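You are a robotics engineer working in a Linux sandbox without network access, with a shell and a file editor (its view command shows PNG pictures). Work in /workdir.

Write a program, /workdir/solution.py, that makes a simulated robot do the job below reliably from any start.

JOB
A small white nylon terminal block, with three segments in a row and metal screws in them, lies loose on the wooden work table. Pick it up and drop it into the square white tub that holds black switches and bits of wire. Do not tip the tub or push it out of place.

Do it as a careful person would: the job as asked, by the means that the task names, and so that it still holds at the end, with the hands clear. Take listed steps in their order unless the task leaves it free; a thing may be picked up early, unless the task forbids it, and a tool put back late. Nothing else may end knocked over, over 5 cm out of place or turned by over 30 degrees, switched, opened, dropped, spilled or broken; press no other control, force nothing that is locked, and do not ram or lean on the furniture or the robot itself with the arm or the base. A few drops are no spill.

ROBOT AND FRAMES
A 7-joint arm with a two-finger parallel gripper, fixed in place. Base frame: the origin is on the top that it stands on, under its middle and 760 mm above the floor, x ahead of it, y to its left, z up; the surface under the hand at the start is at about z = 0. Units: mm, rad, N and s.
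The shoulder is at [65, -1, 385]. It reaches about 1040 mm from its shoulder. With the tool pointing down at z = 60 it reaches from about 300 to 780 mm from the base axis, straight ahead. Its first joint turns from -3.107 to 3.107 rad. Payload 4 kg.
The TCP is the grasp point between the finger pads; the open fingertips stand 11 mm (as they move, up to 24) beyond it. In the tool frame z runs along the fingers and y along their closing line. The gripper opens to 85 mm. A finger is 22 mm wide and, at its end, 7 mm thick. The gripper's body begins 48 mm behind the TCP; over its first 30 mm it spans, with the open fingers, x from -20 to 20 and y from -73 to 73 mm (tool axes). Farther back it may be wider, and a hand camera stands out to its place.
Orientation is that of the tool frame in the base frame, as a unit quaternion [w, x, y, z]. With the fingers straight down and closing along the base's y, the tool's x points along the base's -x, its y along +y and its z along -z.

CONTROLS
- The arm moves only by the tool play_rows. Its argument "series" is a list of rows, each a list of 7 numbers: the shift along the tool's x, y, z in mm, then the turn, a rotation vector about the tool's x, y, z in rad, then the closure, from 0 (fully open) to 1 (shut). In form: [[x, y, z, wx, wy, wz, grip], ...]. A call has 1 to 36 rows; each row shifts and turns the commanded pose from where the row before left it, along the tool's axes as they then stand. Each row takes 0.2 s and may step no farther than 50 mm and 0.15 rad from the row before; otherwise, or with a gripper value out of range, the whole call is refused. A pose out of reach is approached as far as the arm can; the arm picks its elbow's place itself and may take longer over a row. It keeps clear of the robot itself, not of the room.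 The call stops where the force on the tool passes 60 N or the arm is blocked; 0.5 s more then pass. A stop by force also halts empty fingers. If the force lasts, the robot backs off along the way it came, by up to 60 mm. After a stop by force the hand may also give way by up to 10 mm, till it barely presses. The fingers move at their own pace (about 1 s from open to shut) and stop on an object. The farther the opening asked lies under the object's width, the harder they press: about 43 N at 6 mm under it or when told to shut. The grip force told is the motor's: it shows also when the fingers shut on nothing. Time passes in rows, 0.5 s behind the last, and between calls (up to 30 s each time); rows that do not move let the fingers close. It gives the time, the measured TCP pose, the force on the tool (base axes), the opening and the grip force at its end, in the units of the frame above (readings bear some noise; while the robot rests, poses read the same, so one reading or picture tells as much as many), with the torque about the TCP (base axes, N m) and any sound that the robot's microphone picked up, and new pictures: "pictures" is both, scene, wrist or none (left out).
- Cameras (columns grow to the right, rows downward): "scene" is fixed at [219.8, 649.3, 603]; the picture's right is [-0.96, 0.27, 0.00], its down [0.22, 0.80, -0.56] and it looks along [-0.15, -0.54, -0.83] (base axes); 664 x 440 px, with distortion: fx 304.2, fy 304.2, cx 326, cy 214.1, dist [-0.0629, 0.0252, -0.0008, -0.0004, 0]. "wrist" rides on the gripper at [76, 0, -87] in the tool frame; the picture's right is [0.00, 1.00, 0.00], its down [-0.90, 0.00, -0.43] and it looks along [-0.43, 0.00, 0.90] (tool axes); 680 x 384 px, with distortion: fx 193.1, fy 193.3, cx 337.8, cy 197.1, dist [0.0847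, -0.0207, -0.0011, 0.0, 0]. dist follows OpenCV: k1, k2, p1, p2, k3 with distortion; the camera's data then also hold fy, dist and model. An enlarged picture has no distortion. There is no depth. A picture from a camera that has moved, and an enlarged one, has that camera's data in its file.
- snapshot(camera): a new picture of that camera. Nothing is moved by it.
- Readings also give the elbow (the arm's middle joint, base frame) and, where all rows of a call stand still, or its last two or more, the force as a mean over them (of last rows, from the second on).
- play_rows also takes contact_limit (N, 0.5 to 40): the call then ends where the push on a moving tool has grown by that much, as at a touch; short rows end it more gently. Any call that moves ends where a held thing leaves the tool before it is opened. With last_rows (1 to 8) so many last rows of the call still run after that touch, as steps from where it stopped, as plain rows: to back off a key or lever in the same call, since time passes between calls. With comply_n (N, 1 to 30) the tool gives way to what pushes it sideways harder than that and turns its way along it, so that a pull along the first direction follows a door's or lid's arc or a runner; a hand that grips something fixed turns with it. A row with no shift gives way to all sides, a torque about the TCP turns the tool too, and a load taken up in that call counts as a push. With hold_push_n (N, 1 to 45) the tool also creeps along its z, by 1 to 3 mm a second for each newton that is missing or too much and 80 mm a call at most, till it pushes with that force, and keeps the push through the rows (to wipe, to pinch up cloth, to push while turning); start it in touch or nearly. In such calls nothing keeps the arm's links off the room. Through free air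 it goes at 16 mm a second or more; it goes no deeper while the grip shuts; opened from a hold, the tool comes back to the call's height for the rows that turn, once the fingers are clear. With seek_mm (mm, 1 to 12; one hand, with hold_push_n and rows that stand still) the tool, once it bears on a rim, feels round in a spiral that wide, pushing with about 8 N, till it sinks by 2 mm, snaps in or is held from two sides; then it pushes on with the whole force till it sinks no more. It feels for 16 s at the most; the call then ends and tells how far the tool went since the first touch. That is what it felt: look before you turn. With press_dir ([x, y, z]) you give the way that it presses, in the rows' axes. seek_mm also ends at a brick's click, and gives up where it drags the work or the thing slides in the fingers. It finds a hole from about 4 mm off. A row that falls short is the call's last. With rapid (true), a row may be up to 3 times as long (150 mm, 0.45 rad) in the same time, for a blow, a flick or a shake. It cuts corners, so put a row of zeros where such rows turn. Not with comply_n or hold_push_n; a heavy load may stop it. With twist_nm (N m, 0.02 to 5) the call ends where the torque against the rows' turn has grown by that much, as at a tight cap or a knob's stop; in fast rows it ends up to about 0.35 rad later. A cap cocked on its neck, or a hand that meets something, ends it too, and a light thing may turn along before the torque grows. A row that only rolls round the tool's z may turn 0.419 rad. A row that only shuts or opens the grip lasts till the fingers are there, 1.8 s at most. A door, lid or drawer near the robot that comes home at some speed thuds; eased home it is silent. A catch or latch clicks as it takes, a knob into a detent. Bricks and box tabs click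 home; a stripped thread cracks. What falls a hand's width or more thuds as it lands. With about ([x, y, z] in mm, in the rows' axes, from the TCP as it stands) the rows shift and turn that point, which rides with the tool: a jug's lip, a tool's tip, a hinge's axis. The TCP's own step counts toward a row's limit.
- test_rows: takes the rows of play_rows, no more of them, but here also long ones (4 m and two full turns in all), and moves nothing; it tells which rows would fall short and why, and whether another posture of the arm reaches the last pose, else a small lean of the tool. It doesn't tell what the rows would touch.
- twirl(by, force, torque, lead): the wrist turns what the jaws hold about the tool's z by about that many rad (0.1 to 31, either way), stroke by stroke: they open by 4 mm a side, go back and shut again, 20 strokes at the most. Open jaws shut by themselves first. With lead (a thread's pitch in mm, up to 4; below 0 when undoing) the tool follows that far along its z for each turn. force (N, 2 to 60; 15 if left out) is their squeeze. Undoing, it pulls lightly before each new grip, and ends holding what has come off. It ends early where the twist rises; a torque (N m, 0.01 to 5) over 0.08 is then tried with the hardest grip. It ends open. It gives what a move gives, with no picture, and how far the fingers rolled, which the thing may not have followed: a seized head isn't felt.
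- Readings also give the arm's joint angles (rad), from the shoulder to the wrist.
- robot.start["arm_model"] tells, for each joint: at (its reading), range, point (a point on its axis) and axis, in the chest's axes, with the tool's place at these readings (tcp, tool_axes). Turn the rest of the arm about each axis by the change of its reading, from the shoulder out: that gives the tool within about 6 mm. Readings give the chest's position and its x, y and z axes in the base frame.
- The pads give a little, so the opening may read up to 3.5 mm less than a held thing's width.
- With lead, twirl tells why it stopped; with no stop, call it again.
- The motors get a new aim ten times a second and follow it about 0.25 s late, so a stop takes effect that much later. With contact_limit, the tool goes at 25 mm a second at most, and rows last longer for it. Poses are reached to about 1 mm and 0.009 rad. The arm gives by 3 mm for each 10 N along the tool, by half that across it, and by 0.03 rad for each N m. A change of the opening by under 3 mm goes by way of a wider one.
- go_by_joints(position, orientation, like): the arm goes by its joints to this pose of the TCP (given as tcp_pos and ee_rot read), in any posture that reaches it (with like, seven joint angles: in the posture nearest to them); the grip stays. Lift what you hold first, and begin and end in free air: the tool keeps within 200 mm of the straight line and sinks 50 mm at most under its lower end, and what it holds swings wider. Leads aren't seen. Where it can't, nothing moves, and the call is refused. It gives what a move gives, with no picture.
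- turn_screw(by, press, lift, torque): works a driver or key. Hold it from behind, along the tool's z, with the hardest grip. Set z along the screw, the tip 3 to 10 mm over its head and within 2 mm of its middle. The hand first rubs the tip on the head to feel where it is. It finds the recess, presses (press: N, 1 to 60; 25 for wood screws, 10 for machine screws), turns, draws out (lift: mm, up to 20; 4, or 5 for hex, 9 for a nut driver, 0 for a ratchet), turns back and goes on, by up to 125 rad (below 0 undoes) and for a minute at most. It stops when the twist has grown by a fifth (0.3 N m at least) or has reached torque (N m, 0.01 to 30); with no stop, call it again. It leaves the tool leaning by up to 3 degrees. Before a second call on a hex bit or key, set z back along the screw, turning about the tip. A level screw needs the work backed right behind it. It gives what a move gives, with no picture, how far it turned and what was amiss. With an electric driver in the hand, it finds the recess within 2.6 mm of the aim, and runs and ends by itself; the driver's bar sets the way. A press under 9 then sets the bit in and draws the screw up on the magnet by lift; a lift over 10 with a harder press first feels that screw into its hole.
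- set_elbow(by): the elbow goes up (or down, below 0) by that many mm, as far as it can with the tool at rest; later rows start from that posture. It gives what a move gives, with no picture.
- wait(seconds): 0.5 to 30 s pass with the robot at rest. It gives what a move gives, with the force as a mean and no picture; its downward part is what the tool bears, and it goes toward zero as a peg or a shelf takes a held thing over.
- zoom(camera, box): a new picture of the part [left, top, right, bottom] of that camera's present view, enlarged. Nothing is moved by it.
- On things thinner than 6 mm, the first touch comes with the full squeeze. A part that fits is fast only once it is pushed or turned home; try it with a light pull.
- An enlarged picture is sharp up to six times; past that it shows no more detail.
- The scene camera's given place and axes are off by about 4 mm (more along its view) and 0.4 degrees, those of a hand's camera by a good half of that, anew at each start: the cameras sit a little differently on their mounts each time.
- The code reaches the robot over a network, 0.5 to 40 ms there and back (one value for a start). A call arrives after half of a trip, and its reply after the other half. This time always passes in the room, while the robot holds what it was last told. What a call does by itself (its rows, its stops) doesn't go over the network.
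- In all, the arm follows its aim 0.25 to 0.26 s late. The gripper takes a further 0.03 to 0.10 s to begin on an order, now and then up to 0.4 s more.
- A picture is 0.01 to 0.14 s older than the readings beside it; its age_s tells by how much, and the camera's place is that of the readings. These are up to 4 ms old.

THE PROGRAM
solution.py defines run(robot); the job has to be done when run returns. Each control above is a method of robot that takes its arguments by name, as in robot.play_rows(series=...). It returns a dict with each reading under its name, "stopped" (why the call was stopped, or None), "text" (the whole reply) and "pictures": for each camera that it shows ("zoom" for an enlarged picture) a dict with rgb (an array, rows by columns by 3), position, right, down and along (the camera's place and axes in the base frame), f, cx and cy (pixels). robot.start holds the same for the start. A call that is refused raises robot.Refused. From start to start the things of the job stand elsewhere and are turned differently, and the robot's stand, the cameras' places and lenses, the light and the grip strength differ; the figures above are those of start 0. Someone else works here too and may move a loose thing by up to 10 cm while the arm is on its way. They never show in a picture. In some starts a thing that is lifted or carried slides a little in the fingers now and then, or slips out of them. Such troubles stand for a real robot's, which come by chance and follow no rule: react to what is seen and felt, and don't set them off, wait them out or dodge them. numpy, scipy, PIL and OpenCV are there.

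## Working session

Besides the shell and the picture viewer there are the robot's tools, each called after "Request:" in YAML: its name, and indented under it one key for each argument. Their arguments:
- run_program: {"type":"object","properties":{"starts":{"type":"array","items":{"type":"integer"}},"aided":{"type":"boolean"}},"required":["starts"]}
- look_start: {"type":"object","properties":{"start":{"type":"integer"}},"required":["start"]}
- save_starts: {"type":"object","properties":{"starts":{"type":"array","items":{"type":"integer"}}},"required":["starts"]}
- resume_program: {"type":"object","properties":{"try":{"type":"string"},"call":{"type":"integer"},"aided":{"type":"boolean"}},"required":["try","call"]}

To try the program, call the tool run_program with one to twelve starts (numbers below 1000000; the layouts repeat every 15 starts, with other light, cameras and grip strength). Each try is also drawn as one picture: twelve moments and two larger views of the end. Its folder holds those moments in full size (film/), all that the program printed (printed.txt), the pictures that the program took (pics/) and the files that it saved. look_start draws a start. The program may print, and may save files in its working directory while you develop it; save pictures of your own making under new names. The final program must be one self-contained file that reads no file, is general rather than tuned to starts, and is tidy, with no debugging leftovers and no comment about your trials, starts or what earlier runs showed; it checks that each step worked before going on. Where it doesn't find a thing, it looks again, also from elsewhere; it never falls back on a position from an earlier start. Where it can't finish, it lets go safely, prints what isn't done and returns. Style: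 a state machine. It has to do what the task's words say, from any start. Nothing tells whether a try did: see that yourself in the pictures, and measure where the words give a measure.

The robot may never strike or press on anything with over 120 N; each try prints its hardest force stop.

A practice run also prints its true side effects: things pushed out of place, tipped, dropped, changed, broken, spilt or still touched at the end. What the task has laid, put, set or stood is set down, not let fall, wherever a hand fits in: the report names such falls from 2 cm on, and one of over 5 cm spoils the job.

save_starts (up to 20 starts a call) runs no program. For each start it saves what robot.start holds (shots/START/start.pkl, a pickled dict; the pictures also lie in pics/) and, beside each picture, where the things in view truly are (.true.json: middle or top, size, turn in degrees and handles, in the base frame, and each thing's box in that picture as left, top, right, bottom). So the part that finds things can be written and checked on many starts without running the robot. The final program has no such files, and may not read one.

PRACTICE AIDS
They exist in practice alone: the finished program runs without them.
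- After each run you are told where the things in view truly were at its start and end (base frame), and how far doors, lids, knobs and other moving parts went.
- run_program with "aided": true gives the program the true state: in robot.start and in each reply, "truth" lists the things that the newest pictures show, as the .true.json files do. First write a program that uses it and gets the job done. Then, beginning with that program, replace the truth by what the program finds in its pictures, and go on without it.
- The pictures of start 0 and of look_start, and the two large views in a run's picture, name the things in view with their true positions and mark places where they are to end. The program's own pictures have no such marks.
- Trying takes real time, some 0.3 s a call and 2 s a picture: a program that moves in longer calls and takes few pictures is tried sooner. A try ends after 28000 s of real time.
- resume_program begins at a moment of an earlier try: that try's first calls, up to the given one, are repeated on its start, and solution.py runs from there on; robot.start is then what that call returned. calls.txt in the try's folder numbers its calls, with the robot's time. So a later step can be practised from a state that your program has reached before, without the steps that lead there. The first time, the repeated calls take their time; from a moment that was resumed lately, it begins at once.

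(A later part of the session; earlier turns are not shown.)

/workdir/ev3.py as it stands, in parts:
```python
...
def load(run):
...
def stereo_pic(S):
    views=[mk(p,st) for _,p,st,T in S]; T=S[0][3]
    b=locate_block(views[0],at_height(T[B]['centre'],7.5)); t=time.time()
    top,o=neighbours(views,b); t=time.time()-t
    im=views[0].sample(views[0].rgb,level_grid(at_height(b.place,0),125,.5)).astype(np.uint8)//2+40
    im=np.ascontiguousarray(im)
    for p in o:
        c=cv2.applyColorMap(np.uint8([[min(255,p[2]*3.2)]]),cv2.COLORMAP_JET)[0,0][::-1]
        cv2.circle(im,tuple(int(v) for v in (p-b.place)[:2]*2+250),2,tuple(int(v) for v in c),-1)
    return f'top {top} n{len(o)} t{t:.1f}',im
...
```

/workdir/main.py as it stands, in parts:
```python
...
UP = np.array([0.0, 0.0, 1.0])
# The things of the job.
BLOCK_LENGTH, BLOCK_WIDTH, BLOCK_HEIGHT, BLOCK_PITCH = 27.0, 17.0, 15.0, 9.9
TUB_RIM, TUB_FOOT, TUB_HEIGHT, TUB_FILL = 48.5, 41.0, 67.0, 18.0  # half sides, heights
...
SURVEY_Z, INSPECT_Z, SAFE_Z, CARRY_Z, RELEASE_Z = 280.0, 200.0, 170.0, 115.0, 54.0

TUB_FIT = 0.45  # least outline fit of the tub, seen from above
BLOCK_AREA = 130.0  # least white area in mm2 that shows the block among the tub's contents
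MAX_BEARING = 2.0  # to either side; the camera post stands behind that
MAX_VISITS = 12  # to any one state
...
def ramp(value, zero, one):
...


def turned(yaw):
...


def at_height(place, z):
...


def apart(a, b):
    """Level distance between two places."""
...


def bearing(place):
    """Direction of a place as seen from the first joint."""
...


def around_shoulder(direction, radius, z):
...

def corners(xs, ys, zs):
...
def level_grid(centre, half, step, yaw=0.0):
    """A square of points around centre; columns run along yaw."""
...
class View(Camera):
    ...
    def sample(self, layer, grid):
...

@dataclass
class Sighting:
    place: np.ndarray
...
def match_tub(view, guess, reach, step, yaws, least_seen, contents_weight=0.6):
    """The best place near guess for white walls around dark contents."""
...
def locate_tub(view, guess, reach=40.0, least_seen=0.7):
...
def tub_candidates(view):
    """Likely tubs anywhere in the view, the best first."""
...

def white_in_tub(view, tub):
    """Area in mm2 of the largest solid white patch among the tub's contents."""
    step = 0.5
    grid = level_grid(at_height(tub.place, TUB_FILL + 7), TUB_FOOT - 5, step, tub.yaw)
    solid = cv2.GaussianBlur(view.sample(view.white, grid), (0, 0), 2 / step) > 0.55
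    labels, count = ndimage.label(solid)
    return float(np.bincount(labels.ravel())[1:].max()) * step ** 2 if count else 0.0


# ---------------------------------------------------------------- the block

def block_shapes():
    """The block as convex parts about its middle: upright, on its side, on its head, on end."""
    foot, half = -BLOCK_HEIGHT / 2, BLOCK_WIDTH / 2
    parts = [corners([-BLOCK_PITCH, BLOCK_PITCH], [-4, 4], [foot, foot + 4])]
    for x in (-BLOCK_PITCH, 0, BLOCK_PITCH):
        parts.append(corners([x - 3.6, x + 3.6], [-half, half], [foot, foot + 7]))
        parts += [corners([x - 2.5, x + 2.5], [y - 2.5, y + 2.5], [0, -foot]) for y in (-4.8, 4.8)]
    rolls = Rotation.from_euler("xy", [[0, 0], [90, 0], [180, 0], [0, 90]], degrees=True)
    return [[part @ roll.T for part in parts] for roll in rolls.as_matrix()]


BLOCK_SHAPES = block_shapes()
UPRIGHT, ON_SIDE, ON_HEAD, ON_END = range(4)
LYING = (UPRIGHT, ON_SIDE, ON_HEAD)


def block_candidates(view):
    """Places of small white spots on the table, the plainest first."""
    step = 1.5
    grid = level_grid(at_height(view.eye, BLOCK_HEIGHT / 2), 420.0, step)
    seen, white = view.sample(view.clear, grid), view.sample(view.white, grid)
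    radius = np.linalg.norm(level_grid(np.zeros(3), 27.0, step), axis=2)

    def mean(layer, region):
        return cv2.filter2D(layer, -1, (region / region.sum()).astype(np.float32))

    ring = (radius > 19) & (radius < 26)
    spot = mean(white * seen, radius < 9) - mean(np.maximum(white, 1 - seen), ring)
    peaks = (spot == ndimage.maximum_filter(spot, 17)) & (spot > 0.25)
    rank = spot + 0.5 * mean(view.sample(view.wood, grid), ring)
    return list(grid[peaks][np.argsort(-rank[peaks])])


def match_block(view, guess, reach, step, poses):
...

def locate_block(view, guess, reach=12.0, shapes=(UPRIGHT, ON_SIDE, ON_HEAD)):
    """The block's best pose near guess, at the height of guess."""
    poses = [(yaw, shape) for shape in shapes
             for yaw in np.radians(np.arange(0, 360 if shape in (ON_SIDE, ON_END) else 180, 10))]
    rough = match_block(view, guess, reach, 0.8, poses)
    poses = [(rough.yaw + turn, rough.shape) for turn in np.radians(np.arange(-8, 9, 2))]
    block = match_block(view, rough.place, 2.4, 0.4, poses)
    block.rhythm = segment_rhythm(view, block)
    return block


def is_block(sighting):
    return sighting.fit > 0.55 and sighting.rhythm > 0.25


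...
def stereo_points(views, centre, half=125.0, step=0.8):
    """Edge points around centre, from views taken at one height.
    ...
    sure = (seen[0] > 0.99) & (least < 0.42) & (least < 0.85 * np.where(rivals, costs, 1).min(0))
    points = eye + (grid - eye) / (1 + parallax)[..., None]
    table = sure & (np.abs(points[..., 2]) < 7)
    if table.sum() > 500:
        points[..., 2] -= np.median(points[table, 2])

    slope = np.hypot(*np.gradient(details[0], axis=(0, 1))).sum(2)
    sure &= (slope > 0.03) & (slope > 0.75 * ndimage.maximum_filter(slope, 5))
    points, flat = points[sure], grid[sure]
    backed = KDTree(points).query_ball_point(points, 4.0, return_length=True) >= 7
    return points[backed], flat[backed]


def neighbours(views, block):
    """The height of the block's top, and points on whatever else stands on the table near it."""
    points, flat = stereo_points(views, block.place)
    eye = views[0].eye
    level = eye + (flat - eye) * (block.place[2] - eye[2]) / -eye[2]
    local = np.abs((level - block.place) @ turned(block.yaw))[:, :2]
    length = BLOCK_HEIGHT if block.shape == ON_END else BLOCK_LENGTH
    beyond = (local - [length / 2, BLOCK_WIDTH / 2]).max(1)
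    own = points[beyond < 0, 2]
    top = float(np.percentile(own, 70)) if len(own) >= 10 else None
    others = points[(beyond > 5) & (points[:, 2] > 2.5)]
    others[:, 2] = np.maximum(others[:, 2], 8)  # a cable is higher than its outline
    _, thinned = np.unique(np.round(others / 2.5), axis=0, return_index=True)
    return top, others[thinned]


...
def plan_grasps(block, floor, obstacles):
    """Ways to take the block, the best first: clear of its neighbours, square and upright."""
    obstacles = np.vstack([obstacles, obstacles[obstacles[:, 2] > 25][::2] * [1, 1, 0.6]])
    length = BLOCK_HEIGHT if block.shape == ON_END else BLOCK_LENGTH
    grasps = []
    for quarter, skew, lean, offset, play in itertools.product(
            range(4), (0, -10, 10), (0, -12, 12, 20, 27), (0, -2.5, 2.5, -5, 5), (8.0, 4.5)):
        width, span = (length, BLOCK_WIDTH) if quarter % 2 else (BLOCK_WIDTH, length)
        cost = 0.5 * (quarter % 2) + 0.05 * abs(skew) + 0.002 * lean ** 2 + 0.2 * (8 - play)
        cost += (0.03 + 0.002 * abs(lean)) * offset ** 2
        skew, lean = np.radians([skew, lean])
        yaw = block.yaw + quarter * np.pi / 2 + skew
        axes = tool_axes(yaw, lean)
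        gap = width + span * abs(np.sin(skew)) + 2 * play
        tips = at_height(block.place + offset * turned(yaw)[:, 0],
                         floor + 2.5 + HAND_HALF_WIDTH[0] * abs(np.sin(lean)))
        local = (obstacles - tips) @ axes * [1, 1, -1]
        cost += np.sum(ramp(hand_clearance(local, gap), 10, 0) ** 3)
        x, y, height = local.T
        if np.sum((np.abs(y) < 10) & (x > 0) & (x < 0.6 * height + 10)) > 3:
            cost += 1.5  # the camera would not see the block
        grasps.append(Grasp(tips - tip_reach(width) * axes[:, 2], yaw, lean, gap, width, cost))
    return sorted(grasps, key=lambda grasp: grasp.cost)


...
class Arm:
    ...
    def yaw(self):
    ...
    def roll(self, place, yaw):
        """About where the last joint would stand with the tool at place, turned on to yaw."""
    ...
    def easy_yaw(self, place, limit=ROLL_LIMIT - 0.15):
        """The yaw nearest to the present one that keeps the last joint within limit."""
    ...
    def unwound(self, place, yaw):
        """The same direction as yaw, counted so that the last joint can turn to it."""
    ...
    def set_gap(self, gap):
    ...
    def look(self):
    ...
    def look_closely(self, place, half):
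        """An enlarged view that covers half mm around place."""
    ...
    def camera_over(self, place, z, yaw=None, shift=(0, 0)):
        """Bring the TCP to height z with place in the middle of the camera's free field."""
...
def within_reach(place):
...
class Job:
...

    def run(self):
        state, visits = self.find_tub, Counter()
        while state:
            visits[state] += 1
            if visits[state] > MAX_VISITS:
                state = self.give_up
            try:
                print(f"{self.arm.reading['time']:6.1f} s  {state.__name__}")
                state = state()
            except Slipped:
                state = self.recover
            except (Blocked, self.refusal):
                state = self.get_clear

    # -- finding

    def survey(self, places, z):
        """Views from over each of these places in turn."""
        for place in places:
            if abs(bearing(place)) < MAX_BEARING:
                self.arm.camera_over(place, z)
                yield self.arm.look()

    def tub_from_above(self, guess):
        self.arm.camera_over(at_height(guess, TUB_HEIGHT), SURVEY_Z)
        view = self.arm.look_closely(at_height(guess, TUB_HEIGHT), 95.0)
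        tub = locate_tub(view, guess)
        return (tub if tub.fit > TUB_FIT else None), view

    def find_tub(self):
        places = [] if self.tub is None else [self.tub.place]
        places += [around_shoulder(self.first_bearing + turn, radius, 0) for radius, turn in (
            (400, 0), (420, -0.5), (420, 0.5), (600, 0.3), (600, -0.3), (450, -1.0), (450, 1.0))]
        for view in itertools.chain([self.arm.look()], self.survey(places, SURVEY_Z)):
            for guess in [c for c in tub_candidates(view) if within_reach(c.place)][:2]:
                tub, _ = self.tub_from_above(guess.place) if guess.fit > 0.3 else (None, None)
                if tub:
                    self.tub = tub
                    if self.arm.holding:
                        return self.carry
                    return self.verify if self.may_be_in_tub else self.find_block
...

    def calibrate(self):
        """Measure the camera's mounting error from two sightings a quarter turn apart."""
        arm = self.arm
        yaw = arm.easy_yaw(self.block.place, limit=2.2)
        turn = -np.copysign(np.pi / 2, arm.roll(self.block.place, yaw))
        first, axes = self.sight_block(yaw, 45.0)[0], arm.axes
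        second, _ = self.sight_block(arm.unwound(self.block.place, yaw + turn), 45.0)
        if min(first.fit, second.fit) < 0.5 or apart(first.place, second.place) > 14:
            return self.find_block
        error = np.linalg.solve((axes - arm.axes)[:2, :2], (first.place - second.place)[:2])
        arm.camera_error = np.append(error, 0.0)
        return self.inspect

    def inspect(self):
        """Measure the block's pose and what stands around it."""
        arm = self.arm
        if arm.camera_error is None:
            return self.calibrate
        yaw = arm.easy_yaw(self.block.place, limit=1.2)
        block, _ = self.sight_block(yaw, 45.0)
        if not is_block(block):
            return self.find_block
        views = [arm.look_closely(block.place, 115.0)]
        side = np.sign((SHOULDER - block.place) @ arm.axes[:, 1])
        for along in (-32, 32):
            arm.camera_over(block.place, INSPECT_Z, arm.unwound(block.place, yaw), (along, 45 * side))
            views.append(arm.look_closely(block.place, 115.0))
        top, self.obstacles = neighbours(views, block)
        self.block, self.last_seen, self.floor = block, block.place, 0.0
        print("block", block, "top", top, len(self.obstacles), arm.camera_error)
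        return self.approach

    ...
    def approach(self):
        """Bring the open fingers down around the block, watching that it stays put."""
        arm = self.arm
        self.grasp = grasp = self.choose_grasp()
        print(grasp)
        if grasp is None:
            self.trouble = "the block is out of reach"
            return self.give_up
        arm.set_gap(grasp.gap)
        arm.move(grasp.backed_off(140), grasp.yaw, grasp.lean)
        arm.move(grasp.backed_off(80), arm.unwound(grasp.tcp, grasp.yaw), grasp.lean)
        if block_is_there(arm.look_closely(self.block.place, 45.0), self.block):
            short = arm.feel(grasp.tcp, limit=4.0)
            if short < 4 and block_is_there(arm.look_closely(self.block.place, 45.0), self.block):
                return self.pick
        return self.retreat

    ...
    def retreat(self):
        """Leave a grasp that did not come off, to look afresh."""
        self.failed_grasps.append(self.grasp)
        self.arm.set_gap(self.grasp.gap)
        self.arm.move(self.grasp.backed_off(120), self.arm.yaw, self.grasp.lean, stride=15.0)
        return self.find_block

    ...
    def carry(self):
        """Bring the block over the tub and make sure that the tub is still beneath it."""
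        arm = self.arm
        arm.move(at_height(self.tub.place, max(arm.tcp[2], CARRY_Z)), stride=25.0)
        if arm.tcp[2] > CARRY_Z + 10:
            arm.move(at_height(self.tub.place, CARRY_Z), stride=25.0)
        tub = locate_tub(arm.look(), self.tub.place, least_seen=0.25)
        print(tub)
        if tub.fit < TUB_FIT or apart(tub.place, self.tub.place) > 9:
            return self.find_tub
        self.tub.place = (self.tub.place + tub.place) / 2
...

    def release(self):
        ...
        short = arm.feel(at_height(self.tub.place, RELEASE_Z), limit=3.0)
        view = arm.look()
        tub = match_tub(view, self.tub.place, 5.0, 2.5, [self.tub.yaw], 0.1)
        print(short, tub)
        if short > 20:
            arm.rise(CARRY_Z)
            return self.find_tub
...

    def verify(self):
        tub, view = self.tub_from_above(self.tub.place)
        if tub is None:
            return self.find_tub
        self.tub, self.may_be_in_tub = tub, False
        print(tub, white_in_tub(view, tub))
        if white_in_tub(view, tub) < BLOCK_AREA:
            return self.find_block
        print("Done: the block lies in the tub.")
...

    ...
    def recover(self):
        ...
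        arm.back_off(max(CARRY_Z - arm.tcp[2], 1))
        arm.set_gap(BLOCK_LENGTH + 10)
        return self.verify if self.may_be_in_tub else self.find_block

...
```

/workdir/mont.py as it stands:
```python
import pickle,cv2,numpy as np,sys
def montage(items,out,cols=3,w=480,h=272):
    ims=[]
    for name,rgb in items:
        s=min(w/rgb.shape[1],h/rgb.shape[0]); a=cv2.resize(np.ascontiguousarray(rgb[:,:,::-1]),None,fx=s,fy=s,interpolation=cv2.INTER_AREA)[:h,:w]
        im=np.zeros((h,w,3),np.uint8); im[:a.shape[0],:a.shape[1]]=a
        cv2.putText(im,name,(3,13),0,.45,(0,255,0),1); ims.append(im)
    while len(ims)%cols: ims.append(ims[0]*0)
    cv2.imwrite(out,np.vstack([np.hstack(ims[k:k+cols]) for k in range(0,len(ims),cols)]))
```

```bash
cd /workdir; python3 - <<'E'
s=open('main.py').read()
def rep(a,b):
    global s
    assert s.count(a)==1,(s.count(a),a)
    s=s.replace(a,b)
def between(a,b,new):
    global s
    i=s.index(a); j=s.index(b,i); s=s[:i]+new+s[j:]

rep('''TUB_FIT = 0.45  # least outline fit of the tub, seen from above
BLOCK_AREA = 130.0  # least white area in mm2 that shows the block among the tub's contents
''','''TUB_FIT = 0.45  # least outline fit of the tub, seen from above
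''')
between('def white_in_tub','# ---------------------------------------------------------------- the block','''def tub_walls(tub):
    """Points on the tub's walls, which are too plain for stereo."""
    ticks = np.linspace(-1, 1, 40)
    side = np.stack([np.ones_like(ticks), ticks, np.zeros_like(ticks)], 1)
    square = np.vstack([side @ turned(tub.yaw + quarter * np.pi / 2).T for quarter in range(4)])
    return np.vstack([at_height(tub.place, z) + square * np.interp(z, [0, TUB_HEIGHT], [TUB_FOOT, TUB_RIM])
                      for z in np.linspace(8, TUB_HEIGHT, 4)])


def block_in_tub(view, tub):
    """Whether a patch as wide as the block and as white as the walls lies on the dark contents."""
    step, radius = 0.5, BLOCK_HEIGHT / 2 - 0.5
    walls = np.percentile(view.sample(view.grey, level_grid(tub.place, TUB_RIM, step, tub.yaw)), 85)
    grid = level_grid(at_height(tub.place, TUB_FILL + 7), TUB_FOOT - 3, step, tub.yaw)
    bright = view.sample(view.white, grid) * ramp(view.sample(view.grey, grid) / walls, 0.35, 0.65)
    disc = np.linalg.norm(level_grid(np.zeros(3), radius, step), axis=2) < radius
    return ndimage.correlate(bright, disc / disc.sum(), mode="constant").max() > 0.75


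''')
between('def block_shapes','def block_candidates','''def block_shapes():
    """The block as convex parts: upright, on its side, on its head and on end.

    The origin is over its middle, half an upright block's height above the table.
    """
    foot, half = -BLOCK_HEIGHT / 2, BLOCK_WIDTH / 2
    parts = [corners([-BLOCK_PITCH, BLOCK_PITCH], [-4, 4], [foot, foot + 4])]
    for x in (-BLOCK_PITCH, 0, BLOCK_PITCH):
        parts.append(corners([x - 3.6, x + 3.6], [-half, half], [foot, foot + 7]))
        parts += [corners([x - 2.5, x + 2.5], [y - 2.5, y + 2.5], [0, -foot]) for y in (-4.8, 4.8)]
    rolls = Rotation.from_euler("xy", [[0, 0], [90, 0], [180, 0], [0, 90]], degrees=True)
    shapes = [np.array(parts) @ roll.T for roll in rolls.as_matrix()]
    return [shape + (foot - shape[..., 2].min()) * UP for shape in shapes]


UPRIGHT, ON_SIDE, ON_HEAD, ON_END = range(4)
BLOCK_SHAPES = block_shapes()
BLOCK_SIZES = [np.ptp(shape, axis=(0, 1)) for shape in BLOCK_SHAPES]


''')
rep('BLOCK_LENGTH, BLOCK_WIDTH, BLOCK_HEIGHT, BLOCK_PITCH = 27.0, 17.0, 15.0, 9.9','BLOCK_WIDTH, BLOCK_HEIGHT, BLOCK_PITCH = 17.0, 15.0, 9.9')
between('def locate_block','    poses = [(rough.yaw','''def locate_block(view, guess):
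    """The block's best pose near guess."""
    spans = {UPRIGHT: 180, ON_SIDE: 360, ON_HEAD: 180, ON_END: 360}
    poses = [(yaw, shape) for shape, span in spans.items() for yaw in np.radians(np.arange(0, span, 10))]
    rough = match_block(view, guess, 12.0, 0.8, poses)
''')
rep('''    return sighting.fit > 0.55 and sighting.rhythm > 0.25
''','''    if sighting.shape == ON_END:  # its segments then hide one another
        return sighting.fit > 0.76
    return sighting.fit > 0.55 and sighting.rhythm > 0.15 and sighting.fit + sighting.rhythm > 0.95
''')
rep('''    points, flat = points[sure], grid[sure]
    backed = KDTree(points).query_ball_point(points, 4.0, return_length=True) >= 7
    return points[backed], flat[backed]
''','''    return points[sure], grid[sure]


def without_strays(points):
    return points[KDTree(points).query_ball_point(points, 4.0, return_length=True) >= 7]
''')
between('def neighbours','@dataclass\nclass Grasp','''def surroundings(views, block):
    """The height of what the block lies on, and points on whatever else stands near it."""
    points, flat = stereo_points(views, block.place)
    eye, size = views[0].eye, BLOCK_SIZES[block.shape]
    level = eye + (flat - eye) * (size[2] / 2 - eye[2]) / -eye[2]
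    beyond = (np.abs((level - block.place) @ turned(block.yaw)) - size / 2)[:, :2].max(1)
    own = without_strays(points[beyond < 0])[:, 2]
    floor = max(float(np.percentile(own, 70)) - size[2], 0.0) if len(own) >= 10 else 0.0
    others = without_strays(points[(beyond > 5) & (points[:, 2] > 2.5)])
    others[:, 2] = np.maximum(others[:, 2], 8)  # a cable is higher than its outline
    _, thinned = np.unique(np.round(others / 2.5), axis=0, return_index=True)
    return floor, others[thinned]


''')
rep('''    length = BLOCK_HEIGHT if block.shape == ON_END else BLOCK_LENGTH
    grasps = []''','''    footprint = BLOCK_SIZES[block.shape][:2]
    grasps = []''')
rep('''width, span = (length, BLOCK_WIDTH) if quarter % 2 else (BLOCK_WIDTH, length)''','''span, width = np.roll(footprint, quarter)''')

between('    def run(self):','    def calibrate','''    def run(self):
        state, visits = self.find_tub, Counter()
        while state:
            visits[state] += 1
            if visits[state] > MAX_VISITS:
                state = self.give_up
            try:
                state = state()
            except Slipped:
                state = self.recover
            except (Blocked, self.refusal):
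                state = self.get_clear

    # -- finding

    def survey(self, places, z):
        """Views from over each of these places in turn, with the camera's wide field crosswise."""
        for place in places:
            if abs(bearing(place)) < MAX_BEARING:
                self.arm.camera_over(place, z, self.arm.easy_yaw(place, limit=0.3))
                yield self.arm.look()

    def sight_tub(self, guess):
        """The tub from straight above."""
        guess = at_height(guess, TUB_HEIGHT)
        self.arm.camera_over(guess, SURVEY_Z)
        view = self.arm.look_closely(guess, 95.0)
        return locate_tub(view, guess), view

    def find_tub(self):
        places = [] if self.tub is None else [self.tub.place]
        places += [around_shoulder(self.first_bearing + turn, radius, 0)
                   for radius, step in ((440, 0.6), (640, 0.4)) for turn in step * np.array([0, 1, -1, -2, 2])]
        for view in itertools.chain([self.arm.look()], self.survey(places, SURVEY_Z)):
            guesses = [guess for guess in tub_candidates(view) if guess.fit > 0.33 and within_reach(guess.place)]
            for guess in guesses[:2]:
                tub, _ = self.sight_tub(guess.place)
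                if tub.fit > TUB_FIT:
                    self.tub = tub
                    if self.arm.holding:
                        return self.carry
                    return self.verify if self.may_be_in_tub else self.find_block
        self.trouble = "the tub was not found"
        return self.give_up

    def spot_block(self, view, count):
        """The first of the view's white spots that proves to be the block when enlarged."""
        guesses = [guess for guess in block_candidates(view)
                   if within_reach(guess) and apart(guess, self.tub.place) > TUB_FOOT]
        for guess in guesses[:count]:
            block = locate_block(self.arm.look_closely(guess, 42.0), guess)
            if is_block(block):
                return block
        return None

    def find_block(self):
        """Search in rings around the block's last place, or else around the middle of the work."""
        centre = self.last_seen
        if centre is None:
            centre = around_shoulder(bearing(self.tub.place), 560, 0)
        for z, radius, count in ((SURVEY_Z, 200, 3), (INSPECT_Z, 110, 6), (SURVEY_Z, 330, 6)):
            ring = [centre + radius * turned(bearing(centre) + turn)[:, 0] for turn in np.arange(6) * np.pi / 3]
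            for view in self.survey([centre] + ring, z):
                self.block = self.spot_block(view, count)
                if self.block:
                    self.last_seen = self.block.place
                    return self.inspect
        self.trouble = "the block was not found"
        return self.give_up

    def sight_block(self, yaw):
        """The block from straight above, with the hand at this yaw."""
        self.arm.camera_over(self.block.place, INSPECT_Z, yaw)
        return locate_block(self.arm.look_closely(self.block.place, 45.0), self.block.place)

''')
rep('''        first, axes = self.sight_block(yaw, 45.0)[0], arm.axes
        second, _ = self.sight_block(arm.unwound(self.block.place, yaw + turn), 45.0)
''','''        first, axes = self.sight_block(yaw), arm.axes
        second = self.sight_block(arm.unwound(self.block.place, yaw + turn))
''')
rep("block, _ = self.sight_block(yaw, 45.0)","block = self.sight_block(yaw)")
rep('''        top, self.obstacles = neighbours(views, block)
        self.block, self.last_seen, self.floor = block, block.place, 0.0
        print("block", block, "top", top, len(self.obstacles), arm.camera_error)
''','''        self.floor, others = surroundings(views, block)
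        self.obstacles = np.vstack([others, tub_walls(self.tub)])
        self.block, self.last_seen = block, block.place
''')
rep("        print(grasp)\n","")
rep('''        self.failed_grasps.append(self.grasp)
''','''        self.failed_grasps.append(self.grasp)
        self.arm.camera_error = None
''')
rep('''        print(tub)
        if tub.fit < TUB_FIT or''','''        if tub.fit < TUB_FIT or''')
rep('''        view = arm.look()
        tub = match_tub(view, self.tub.place, 5.0, 2.5, [self.tub.yaw], 0.1)
        print(short, tub)
        if short > 20:
''','''        walls = match_tub(arm.look(), self.tub.place, 7.5, 2.5, [self.tub.yaw], 0.1, contents_weight=0.0)
        if short > 20 or walls.fit < TUB_FIT:
''')
rep('''        tub, view = self.tub_from_above(self.tub.place)
        if tub is None:
            return self.find_tub
        self.tub, self.may_be_in_tub = tub, False
        print(tub, white_in_tub(view, tub))
        if white_in_tub(view, tub) < BLOCK_AREA:
''','''        tub, view = self.sight_tub(self.tub.place)
        if tub.fit < TUB_FIT:
            return self.find_tub
        self.tub, self.may_be_in_tub = tub, False
        if not block_in_tub(view, tub):
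''')
rep("        arm.set_gap(BLOCK_LENGTH + 10)\n","        arm.set_gap(self.grasp.gap)\n")
open('main.py','w').write(s)
E
cat > rec.py <<'E'


class Recorder:
    def __init__(s, robot):
        s._r = robot; s.start = robot.start; s.Refused = robot.Refused; s.log = [('start', {}, robot.start, '')]
    def __getattr__(s, name):
        import inspect
        def call(**kw):
            where = '<'.join(f.function for f in inspect.stack(0)[1:6])
            r = getattr(s._r, name)(**kw); s.log.append((name, kw, r, where)); return r
        return call

LINES = []; STATES = []
def _fmt(x):
    if isinstance(x, Sighting): return f'S({np.round(x.place[:2])} {np.degrees(x.yaw):.0f}d s{x.shape} f{x.fit:.2f} r{x.rhythm:.2f})'
    if isinstance(x, Grasp): return f'G({np.round(x.tcp)} yaw{np.degrees(x.yaw):.0f} lean{np.degrees(x.lean):.0f} gap{x.gap:.0f} w{x.width:.0f} c{x.cost:.1f})'
    if isinstance(x, tuple): return ' '.join(_fmt(y) for y in x)
    if isinstance(x, np.ndarray): return f'n{len(x)}'
    return str(x)[:40]
def _trace(owner, name, state=False):
    import functools
    f = owner[name] if isinstance(owner, dict) else getattr(owner, name)
    @functools.wraps(f)
    def g(*a, **k):
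        if state:
            LINES.append(f"{a[0].arm.reading['time']:6.1f} {name} gap {a[0].arm.gap:.1f}"); STATES.append(name); return f(*a, **k)
        r = f(*a, **k); LINES.append(f'         {name} {_fmt(r)}'); return r
    if isinstance(owner, dict): owner[name] = g
    else: setattr(owner, name, g)
for _n in 'find_tub find_block calibrate inspect approach pick retreat carry release verify recover get_clear give_up'.split(): _trace(Job, _n, True)
for _n in 'locate_tub locate_block surroundings block_is_there block_in_tub'.split(): _trace(globals(), _n)
_trace(Job, 'choose_grasp'); _trace(Arm, 'feel')

_run = run
def run(robot):
    import pickle, builtins
    rec = Recorder(robot)
    globals()['print'] = lambda *a: LINES.append(' '.join(map(str, a)))
    try: _run(rec)
    finally:
        pickle.dump(rec.log, open('rec.pkl', 'wb')); open('log.txt', 'w').write('\n'.join(LINES) + '\n')
        builtins.print(LINES[-1], ' '.join(s[:6] for s in STATES))
E
python3 -c "
from main import *
print(BLOCK_SIZES, [s[...,2].min() for s in BLOCK_SHAPES], without_strays(np.zeros((0,3))).shape)"
sed -i 's/top,o=neighbours(views,b)/top,o=surroundings(views,b)/' ev3.py
python3 ev3.py 005_start1 005_start14 005_start7; cat main.py rec.py > solution.py
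```

```text
[array([27., 17., 15.]), array([27., 15., 17.]), array([27., 17., 15.]), array([15., 17., 27.])] [np.float64(-7.5), np.float64(-7.5), np.float64(-7.5), np.float64(-7.5)] (0, 3)
```

View /workdir/pics/a.png

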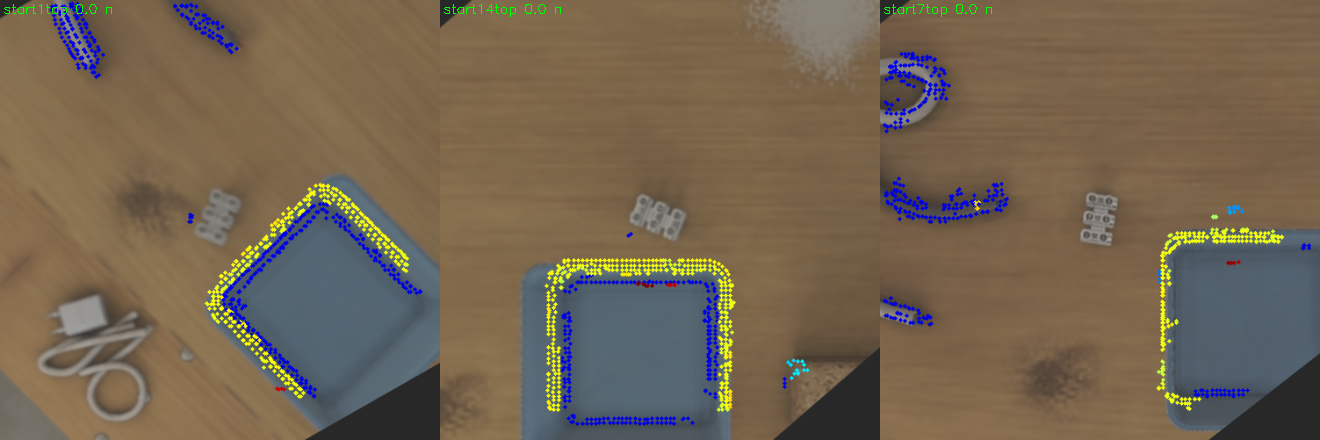

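```bash
cd /workdir; sed -i 's/points\[(beyond > 5) \&/points[(beyond > 7) \&/' main.py; cat main.py rec.py > solution.py
```

```text
(no output)
```

Request:
run_program:
  starts: [25,26,18,6,29,16]
  aided: true

```text
start 25: the program ran to its end; ended at 73 s after 38 calls; force stops 0; side effects: none; picture: runs/007_start25/film.png
truly, at the start (base frame, mm): three-way nylon terminal strip middle [387.0, 508.0, 8.0], turned -36.0 degrees; white parts tub middle [174.0, 392.0, 34.0], turned -128.0 degrees; blackened bulb middle [508.0, 221.0, 88.0], turned -135.0 degrees; plug-in night light middle [421.0, 139.0, 12.0], turned 48.0 degrees; red insulating tape middle [382.0, 92.0, 10.0], turned -135.0 degrees; black charger middle [450.0, 178.0, 8.0], turned 40.0 degrees; brown batten lamp holder middle [508.0, 221.0, 33.0], turned -135.0 degrees; green sorting tub middle [300.0, 28.0, 25.0], turned -135.0 degrees; frosted box lid middle [373.0, 275.0, 6.0], turned -140.0 degrees; teal screwdriver middle [174.0, 128.0, 11.0], turned -134.0 degrees; cream plug cover middle [197.0, 267.0, 9.0], turned -133.0 degrees; cream plug middle [193.0, 300.0, 7.0], turned -106.0 degrees; white flush socket middle [166.0, 271.0, 12.0], turned -107.0 degrees
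truly, at the end (base frame, mm): three-way nylon terminal strip middle [174.0, 386.0, 27.0], turned -35.0 degrees; white parts tub middle [174.0, 392.0, 34.0], turned -128.0 degrees; thin black wire middle [185.0, 396.0, 17.0]; thin red-brown wire middle [182.0, 361.0, 8.0]; rocker switch middle [170.0, 356.0, 9.0], turned -149.0 degrees; ochre wire middle [152.0, 395.0, 11.0]; insulating disc middle [157.0, 419.0, 13.0], turned -130.0 degrees; thin tan wire middle [146.0, 415.0, 15.0]; neon indicator lamp middle [184.0, 360.0, 6.0], turned 92.0 degrees; screw connector middle [205.0, 373.0, 5.0], turned -124.0 degrees; grey spade connector middle [191.0, 379.0, 4.0], turned 169.0 degrees; lever switch middle [168.0, 417.0, 9.0], turned 65.0 degrees; push switch middle [145.0, 382.0, 10.0], turned -103.0 degrees; grey spade connector middle [200.0, 389.0, 4.0], turned -115.0 degrees; plug contact middle [217.0, 391.0, 5.0], turned -126.0 degrees; plug contact middle [178.0, 392.0, 4.0], turned -165.0 degrees
Done: the block lies in the tub. find_t find_b inspec calibr inspec approa pick carry releas verify

start 26: the program ran to its end; ended at 66 s after 36 calls; force stops 0; side effects: none; picture: runs/007_start26/film.png
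truly, at the start (base frame, mm): three-way nylon terminal strip middle [599.0, 268.0, 8.0], turned 137.0 degrees; white parts tub middle [400.0, 154.0, 34.0], turned -173.0 degrees; blackened bulb middle [515.0, -203.0, 88.0], turned 180.0 degrees; brown batten lamp holder middle [515.0, -203.0, 33.0], turned 180.0 degrees; black charger middle [444.0, -193.0, 8.0], turned -5.0 degrees; frosted box lid middle [458.0, -70.0, 6.0], turned 175.0 degrees; plug-in night light middle [396.0, -200.0, 12.0], turned 3.0 degrees; red insulating tape middle [335.0, -205.0, 10.0], turned 180.0 degrees; thick grey cable middle [509.0, 70.0, 7.0]; thick white cable middle [497.0, 105.0, 5.0]; cream plug cover middle [328.0, 49.0, 9.0], turned -178.0 degrees; cream plug middle [349.0, 75.0, 7.0], turned -151.0 degrees; stripped grey cable end middle [574.0, 158.0, 4.0], turned 74.0 degrees; knobs drawer middle [1004.0, -126.0, 248.0], slid to 0.0 (shut 0.0, open 125.0)
truly, at the end (base frame, mm): three-way nylon terminal strip middle [396.0, 144.0, 23.0], turned 136.0 degrees; white parts tub middle [400.0, 154.0, 34.0], turned -173.0 degrees; thin black wire middle [411.0, 149.0, 17.0]; thin red-brown wire middle [384.0, 127.0, 12.0]; rocker switch middle [372.0, 131.0, 9.0], turned 166.0 degrees; white three-way adapter middle [298.0, 173.0, 17.0], turned -162.0 degrees; ochre wire middle [386.0, 172.0, 10.0]; push switch middle [373.0, 168.0, 10.0], turned -148.0 degrees; thin tan wire middle [397.0, 190.0, 14.0]; insulating disc middle [407.0, 185.0, 13.0], turned -175.0 degrees; clear lamp flex middle [306.0, 133.0, 15.0]; neon indicator lamp middle [385.0, 124.0, 6.0], turned 47.0 degrees; grey spade connector middle [379.0, 183.0, 9.0], turned 129.0 degrees; yellow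 wire middle [384.0, 173.0, 6.0]; lever switch middle [414.0, 176.0, 9.0], turned 20.0 degrees; grey spade connector middle [404.0, 132.0, 4.0], turned 123.0 degrees
truly, parts that move: knobs drawer slides from 0 (shut) to 125 (open) mm: 0 at the start, 0 to 0 on the way, 0 at the end
Done: the block lies in the tub. find_t find_b inspec calibr inspec approa pick carry releas verify

start 18: the program ran to its end; ended at 107 s after 60 calls; force stops 0; side effects: none; picture: runs/007_start18/film.png
truly, at the start (base frame, mm): three-way nylon terminal strip middle [276.0, 607.0, 8.0], turned -67.0 degrees; white parts tub middle [174.0, 392.0, 34.0], turned -128.0 degrees; dimmer slider middle [-70.0, 283.0, 34.0], slid to 18.4 (shut 0.0, open 40.0); black three-way adapter middle [62.0, 363.0, 18.0], turned -123.0 degrees; black extension lead middle [33.0, 354.0, 3.0]; foot dimmer middle [-72.0, 258.0, 15.0], turned -176.0 degrees; black flat plug middle [84.0, 387.0, 7.0], turned -145.0 degrees; white three-way adapter middle [88.0, 333.0, 17.0], turned -117.0 degrees; grey cord sleeve middle [73.0, 294.0, 5.0], turned -134.0 degrees; thin tan wire middle [146.0, 415.0, 15.0]; white lamp holder middle [63.0, 246.0, 19.0], turned 39.0 degrees; push switch middle [145.0, 382.0, 10.0], turned -103.0 degrees; medium black terminal block middle [90.0, 292.0, 7.0], turned -133.0 degrees; insulating disc middle [157.0, 419.0, 13.0], turned -129.0 degrees; braided sleeving middle [100.0, 301.0, 6.0]; ochre wire middle [152.0, 395.0, 11.0]
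truly, at the end (base frame, mm): three-way nylon terminal strip middle [176.0, 393.0, 28.0], turned -72.0 degrees; white parts tub middle [174.0, 392.0, 34.0], turned -128.0 degrees; thin black wire middle [185.0, 396.0, 17.0]; thin tan wire middle [146.0, 415.0, 14.0]; insulating disc middle [156.0, 419.0, 13.0], turned -131.0 degrees; ochre wire middle [152.0, 394.0, 11.0]; lever switch middle [168.0, 417.0, 9.0], turned 65.0 degrees; push switch middle [145.0, 382.0, 10.0], turned -103.0 degrees; grey spade connector middle [174.0, 434.0, 7.0], turned 59.0 degrees; grey spade connector middle [138.0, 398.0, 9.0], turned 129.0 degrees; yellow wire middle [147.0, 419.0, 5.0]; thin red-brown wire middle [181.0, 361.0, 12.0]; yellow wire middle [149.0, 394.0, 6.0]; grey spade connector middle [164.0, 440.0, 4.0], turned -129.0 degrees; plug contact middle [182.0, 435.0, 4.0], turned -38.0 degrees; plug contact middle [159.0, 395.0, 4.0], turned -75.0 degrees
truly, parts that move: dimmer slider slides from 0 (shut) to 40 (open) mm: 18.4 at the start, 18.4 to 18.4 on the way, 18.4 at the end
Done: the block lies in the tub. find_t find_b inspec calibr inspec approa retrea find_b inspec calibr inspec approa pick carry releas verify

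start 6: the program ran to its end; ended at 68 s after 36 calls; force stops 0; side effects: none; picture: runs/007_start6/film.png
truly, at the start (base frame, mm): three-way nylon terminal strip middle [397.0, 533.0, 8.0], turned -176.0 degrees; white parts tub middle [174.0, 392.0, 34.0], turned -128.0 degrees; dimmer slider middle [-70.0, 283.0, 34.0], slid to 18.4 (shut 0.0, open 40.0); black three-way adapter middle [62.0, 363.0, 18.0], turned -123.0 degrees; black extension lead middle [33.0, 354.0, 3.0]; foot dimmer middle [-72.0, 258.0, 15.0], turned -176.0 degrees; black flat plug middle [84.0, 387.0, 7.0], turned -145.0 degrees; white three-way adapter middle [88.0, 333.0, 17.0], turned -117.0 degrees; grey cord sleeve middle [73.0, 294.0, 5.0], turned -134.0 degrees; white lamp holder middle [63.0, 246.0, 19.0], turned 39.0 degrees; medium black terminal block middle [90.0, 292.0, 7.0], turned -133.0 degrees; push switch middle [145.0, 382.0, 10.0], turned -103.0 degrees; braided sleeving middle [100.0, 301.0, 6.0]; clear lamp flex middle [122.0, 311.0, 15.0]; thin wired white flex middle [4.0, 219.0, 3.0]; black trailing socket middle [7.0, 209.0, 8.0], turned 27.0 degrees
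truly, at the end (base frame, mm): three-way nylon terminal strip middle [181.0, 390.0, 25.0], turned -162.0 degrees; white parts tub middle [174.0, 392.0, 34.0], turned -128.0 degrees; thin black wire middle [185.0, 396.0, 17.0]; thin tan wire middle [146.0, 415.0, 15.0]; insulating disc middle [157.0, 419.0, 13.0], turned -129.0 degrees; ochre wire middle [152.0, 395.0, 11.0]; lever switch middle [168.0, 417.0, 9.0], turned 65.0 degrees; grey spade connector middle [174.0, 434.0, 7.0], turned 59.0 degrees; push switch middle [145.0, 382.0, 10.0], turned -103.0 degrees; grey spade connector middle [138.0, 398.0, 9.0], turned 161.0 degrees; yellow wire middle [147.0, 419.0, 5.0]; thin red-brown wire middle [181.0, 361.0, 12.0]; yellow wire middle [149.0, 394.0, 7.0]; grey spade connector middle [164.0, 440.0, 4.0], turned -129.0 degrees; grey spade connector middle [150.0, 413.0, 4.0], turned -128.0 degrees; plug contact middle [182.0, 435.0, 4.0], turned -38.0 degrees
truly, parts that move: dimmer slider slides from 0 (shut) to 40 (open) mm: 18.4 at the start, 18.4 to 18.4 on the way, 18.4 at the end
Done: the block lies in the tub. find_t find_b inspec calibr inspec approa pick carry releas verify

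start 29: the program ran to its end; ended at 106 s after 60 calls; force stops 0; side effects: none; picture: runs/007_start29/film.png
truly, at the start (base frame, mm): three-way nylon terminal strip middle [726.0, 151.0, 8.0], turned -157.0 degrees; white parts tub middle [400.0, 154.0, 34.0], turned -173.0 degrees; thick white cable middle [497.0, 105.0, 5.0]; thick grey cable middle [509.0, 70.0, 7.0]; thin black wire middle [411.0, 149.0, 17.0]; insulating disc middle [407.0, 185.0, 13.0], turned -174.0 degrees; lever switch middle [414.0, 176.0, 9.0], turned 20.0 degrees; blue sorting tub middle [715.0, 225.0, 25.0], turned 180.0 degrees; thin tan wire middle [397.0, 190.0, 15.0]; ochre wire middle [387.0, 171.0, 11.0]; screw connector middle [409.0, 118.0, 5.0], turned -169.0 degrees; thin red-brown wire middle [383.0, 127.0, 12.0]; yellow wire middle [400.0, 192.0, 5.0]; yellow wire middle [384.0, 173.0, 7.0]; neon indicator lamp middle [385.0, 124.0, 6.0], turned 47.0 degrees; push switch middle [373.0, 168.0, 10.0], turned -148.0 degrees
truly, at the end (base frame, mm): three-way nylon terminal strip middle [403.0, 150.0, 27.0], turned -159.0 degrees; white parts tub middle [400.0, 154.0, 34.0], turned -173.0 degrees; thin black wire middle [411.0, 149.0, 17.0]; thin red-brown wire middle [383.0, 127.0, 12.0]; white three-way adapter middle [298.0, 173.0, 17.0], turned -162.0 degrees; ochre wire middle [387.0, 171.0, 11.0]; thin tan wire middle [397.0, 190.0, 15.0]; push switch middle [373.0, 168.0, 10.0], turned -148.0 degrees; rocker switch middle [372.0, 131.0, 9.0], turned 166.0 degrees; clear lamp flex middle [306.0, 133.0, 15.0]; insulating disc middle [407.0, 185.0, 13.0], turned -174.0 degrees; grey spade connector middle [379.0, 183.0, 9.0],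 turned 88.0 degrees; neon indicator lamp middle [385.0, 124.0, 6.0], turned 47.0 degrees; yellow wire middle [384.0, 173.0, 7.0]; lever switch middle [414.0, 176.0, 9.0], turned 20.0 degrees; black three-way adapter middle [301.0, 213.0, 18.0], turned -168.0 degrees
truly, parts that move: terminals drawer slides from 0 (shut) to 125 (open) mm: 0 at the start, 0 to 0 on the way, 0 at the end; fuses drawer slides from 0 (shut) to 125 (open) mm: -0 at the start, -0 to -0 on the way, -0 at the end; contacts drawer slides from 0 (shut) to 125 (open) mm: 0 at the start, 0 to 0 on the way, 0 at the end; wire nuts drawer slides from 0 (shut) to 125 (open) mm: 0 at the start, 0 to 0 on the way, 0 at the end; tape drawer slides from 0 (shut) to 125 (open) mm: 0 at the start, 0 to 0 on the way, 0 at the end; wood screws drawer slides from 0 (shut) to 125 (open) mm: 0 at the start, 0 to 0 on the way, 0 at the end; glands drawer slides from 0 (shut) to 125 (open) mm: 0 at the start, 0 to 0 on the way, 0 at the end; plugs drawer slides from 0 (shut) to 125 (open) mm: 0 at the start, 0 to 0 on the way, 0 at the end
Done: the block lies in the tub. find_t find_b inspec calibr inspec approa retrea find_b inspec calibr inspec approa pick carry releas verify

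start 16: the program ran to its end; ended at 103 s after 59 calls; force stops 0; side effects: none; picture: runs/007_start16/film.png
truly, at the start (base frame, mm): three-way nylon terminal strip middle [321.0, 581.0, 8.0], turned -67.0 degrees; white parts tub middle [209.0, 357.0, 34.0], turned -128.0 degrees; black three-way adapter middle [97.0, 328.0, 18.0], turned -123.0 degrees; black flat plug middle [119.0, 352.0, 7.0], turned -145.0 degrees; ochre wire middle [188.0, 359.0, 11.0]; white three-way adapter middle [123.0, 298.0, 17.0], turned -117.0 degrees; push switch middle [180.0, 347.0, 10.0], turned -103.0 degrees; thin black wire middle [220.0, 361.0, 17.0]; lever switch middle [203.0, 382.0, 9.0], turned 65.0 degrees; black extension lead middle [68.0, 319.0, 3.0]; rocker switch middle [205.0, 321.0, 9.0], turned -149.0 degrees; clear lamp flex middle [158.0, 276.0, 15.0]; neon indicator lamp middle [220.0, 325.0, 6.0], turned 92.0 degrees; translucent connector housing middle [172.0, 288.0, 5.0], turned -94.0 degrees; braided sleeving middle [135.0, 265.0, 6.0]; grey cord sleeve middle [108.0, 259.0, 5.0], turned -134.0 degrees
truly, at the end (base frame, mm): three-way nylon terminal strip middle [212.0, 358.0, 28.0], turned -64.0 degrees; white parts tub middle [209.0, 357.0, 34.0], turned -128.0 degrees; thin black wire middle [220.0, 361.0, 17.0]; thin red-brown wire middle [216.0, 326.0, 12.0]; rocker switch middle [205.0, 321.0, 9.0], turned -149.0 degrees; ochre wire middle [187.0, 359.0, 11.0]; thin tan wire middle [181.0, 380.0, 15.0]; insulating disc middle [193.0, 383.0, 13.0], turned -129.0 degrees; push switch middle [180.0, 347.0, 10.0], turned -103.0 degrees; neon indicator lamp middle [220.0, 325.0, 6.0], turned 92.0 degrees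; lever switch middle [203.0, 382.0, 9.0], turned 65.0 degrees; white three-way adapter middle [123.0, 298.0, 17.0], turned -117.0 degrees; screw connector middle [241.0, 338.0, 5.0], turned -124.0 degrees; grey spade connector middle [227.0, 344.0, 4.0], turned 168.0 degrees; clear lamp flex middle [158.0, 276.0, 15.0]; yellow wire middle [184.0, 359.0, 7.0]
Done: the block lies in the tub. find_t find_b inspec calibr inspec approa retrea find_b inspec calibr inspec approa pick carry releas verify
```

```bash
cd /workdir; cat > lg.py <<'E'
import sys,pickle,numpy as np
B='three-way nylon terminal strip'
for run in sys.argv[1:]:
    print('==',run); print(open(f'runs/{run}/log.txt').read().replace('\n         ',' | '))
    last=None;t=0
    for name,kw,r,where in pickle.load(open(f'runs/{run}/rec.pkl','rb')):
        t=r.get('time',t)
        if r.get('stopped'): print('  stop',t,r['stopped'][:80],where[:40])
        for o in r.get('truth',[]):
            if o['name']==B and (last is None or np.linalg.norm(np.subtract(o['centre'],last))>3):
                last=o['centre']; print('  truth',t,last,o.get('yaw'),o.get('tilt'),where[:40])
E
python3 lg.py 007_start18 007_start29 007_start16
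```

```text
== 007_start18
   0.0 find_tub gap 85.0 | locate_tub S([173. 391.] 52d s0 f0.67 r0.00)
   7.5 find_block gap 85.0 | locate_block S([273. 608.] 114d s2 f0.90 r0.86)
  11.8 inspect gap 85.0
  11.8 calibrate gap 85.0 | locate_block S([275. 608.] 114d s0 f0.92 r0.40) | locate_block S([276. 609.] 114d s0 f0.92 r0.30)
  20.4 inspect gap 85.0 | locate_block S([276. 608.] 114d s0 f0.93 r0.29) | surroundings 0.0 n554
  27.4 approach gap 85.0 | choose_grasp G([278. 597.  29.] yaw-76 lean27 gap31 w17 c2.9) | block_is_there True | feel 0.818385848429328 | block_is_there False
  44.7 retreat gap 30.9
  49.0 find_block gap 30.9 | locate_block S([319. 592.] 102d s0 f0.91 r0.59)
  53.6 inspect gap 30.9
  53.6 calibrate gap 30.9 | locate_block S([319. 592.] 102d s0 f0.92 r0.40) | locate_block S([321. 593.] 104d s0 f0.92 r0.26)
  61.5 inspect gap 30.9 | locate_block S([321. 592.] 102d s0 f0.92 r0.26) | surroundings 0.0 n541
  68.8 approach gap 30.9 | choose_grasp G([321. 584.  28.] yaw92 lean-12 gap38 w17 c1.7) | block_is_there True | feel 0.9706499169376681 | block_is_there True
  84.7 pick gap 38.2
  91.0 carry gap 17.3 | locate_tub S([173. 391.] 52d s0 f0.71 r0.00)
  94.5 release gap 17.3 | feel 0.5099019513592787
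 102.6 verify gap 29.3 | locate_tub S([174. 392.] 52d s0 f0.64 r0.00) | block_in_tub True
Done: the block lies in the tub.

  truth 0.0 [276.0, 607.0, 8.0] -67.0 0 
  truth 44.7 [321.0, 591.0, 8.0] -77.0 0 _play<feel<g<approach<g
  truth 89.1 [321.0, 577.0, 81.0] -89.0 0 _play<move<back_off<pick<g
  truth 91.0 [321.0, 572.0, 93.0] -89.0 12 _play<move<rise<pick<g
  truth 94.5 [173.0, 394.0, 93.0] -76.0 11 _play<move<carry<g<run
  truth 98.9 [173.0, 394.0, 32.0] -76.0 11 _play<feel<g<release<g
  truth 100.1 [176.0, 393.0, 28.0] -72.0 30 _play<set_gap<release<g<run
== 007_start29
   0.0 find_tub gap 85.1 | locate_tub S([400. 152.] 8d s0 f0.68 r0.00)
   6.9 find_block gap 85.1 | locate_block S([725. 152.] 24d s0 f0.88 r0.69)
  12.4 inspect gap 85.1
  12.4 calibrate gap 85.1 | locate_block S([725. 151.] 22d s0 f0.92 r0.57) | locate_block S([726. 152.] 24d s0 f0.91 r0.32)
  21.3 inspect gap 85.1 | locate_block S([726. 151.] 22d s0 f0.92 r0.31) | surroundings 0.0 n792
  28.5 approach gap 85.1 | choose_grasp G([728. 146.  28.] yaw112 lean-12 gap43 w27 c4.9) | block_is_there True | feel 0.9832030360659296 | block_is_there False
  43.4 retreat gap 43.0
  47.7 find_block gap 43.0 | locate_block S([652. 118.] 22d s0 f0.94 r0.67)
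  52.9 inspect gap 43.0
  52.9 calibrate gap 43.0 | locate_block S([651. 118.] 22d s0 f0.92 r0.53) | locate_block S([651. 116.] 22d s0 f0.92 r0.41)
  61.5 inspect gap 43.0 | locate_block S([652. 117.] 22d s0 f0.92 r0.44) | surroundings 0.0 n366
  68.6 approach gap 43.0 | choose_grasp G([652. 117.  26.] yaw-158 lean0 gap33 w17 c0.1) | block_is_there True | feel 0.678232998312505 | block_is_there True
  84.0 pick gap 32.9
  89.8 carry gap 16.8 | locate_tub S([402. 154.] 8d s0 f0.77 r0.00)
  93.5 release gap 16.8 | feel 1.0012492197250271
 101.5 verify gap 29.4 | locate_tub S([400. 154.] 6d s0 f0.60 r0.00) | block_in_tub True
Done: the block lies in the tub.

  truth 0.0 [726.0, 151.0, 8.0] -157.0 0 
  truth 43.4 [652.0, 117.0, 8.0] -158.0 0 _play<feel<g<approach<g
  truth 88.1 [652.0, 117.0, 81.0] -158.0 2 _play<move<back_off<pick<g
  truth 89.8 [651.0, 117.0, 93.0] -158.0 2 _play<move<rise<pick<g
  truth 93.5 [400.0, 154.0, 93.0] -158.0 2 _play<move<carry<g<run
  truth 97.8 [402.0, 154.0, 33.0] -158.0 2 _play<feel<g<release<g
  truth 99.0 [403.0, 150.0, 27.0] -159.0 27 _play<set_gap<release<g<run
== 007_start16
   0.0 find_tub gap 85.0 | locate_tub S([206. 360.] 52d s0 f0.69 r0.00)
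   7.3 find_block gap 85.0 | locate_block S([325. 584.] 114d s0 f0.86 r0.37)
  11.9 inspect gap 85.0
  11.9 calibrate gap 85.0 | locate_block S([325. 583.] 114d s0 f0.84 r0.44) | locate_block S([322. 577.] 114d s0 f0.84 r0.41)
  20.4 inspect gap 85.0 | locate_block S([321. 581.] 114d s0 f0.84 r0.43) | surroundings 0.0 n410
  27.6 approach gap 85.0 | choose_grasp G([321. 581.  26.] yaw114 lean0 gap33 w17 c0.1) | block_is_there True | feel 40.7055278801295
  41.3 retreat gap 32.9
  44.9 find_block gap 32.9 | locate_block S([271. 574.] 116d s0 f0.87 r0.53)
  51.4 inspect gap 32.9
  51.4 calibrate gap 32.9 | locate_block S([271. 574.] 116d s0 f0.85 r0.29) | locate_block S([267. 579.] 116d s0 f0.84 r0.40)
  59.5 inspect gap 32.9 | locate_block S([267. 575.] 116d s0 f0.84 r0.42) | surroundings 0.0 n311
  66.8 approach gap 32.9 | choose_grasp G([267. 575.  26.] yaw-64 lean0 gap33 w17 c0.0) | block_is_there True | feel 1.208304597359475 | block_is_there True
  81.2 pick gap 32.9
  87.0 carry gap 16.9 | locate_tub S([209. 358.] 52d s0 f0.71 r0.00)
  90.4 release gap 16.9 | feel 1.3209844813622844
  98.5 verify gap 29.4 | locate_tub S([209. 357.] 52d s0 f0.60 r0.00) | block_in_tub True
Done: the block lies in the tub.

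  truth 0.0 [321.0, 581.0, 8.0] -67.0 0 
  stop 41.3 stopped in row 11: the force on the tool changed by as much as was asked; the co _play<feel<g<approach<g
  truth 41.3 [267.0, 575.0, 8.0] -63.0 0 _play<feel<g<approach<g
  truth 85.3 [266.0, 575.0, 83.0] -64.0 1 _play<move<back_off<pick<g
  truth 87.0 [267.0, 575.0, 97.0] -64.0 1 _play<move<rise<pick<g
  truth 90.4 [205.0, 361.0, 97.0] -64.0 0 _play<move<carry<g<run
  truth 94.7 [208.0, 359.0, 36.0] -64.0 0 _play<feel<g<release<g
  truth 96.0 [212.0, 358.0, 28.0] -64.0 31 _play<set_gap<release<g<run
```

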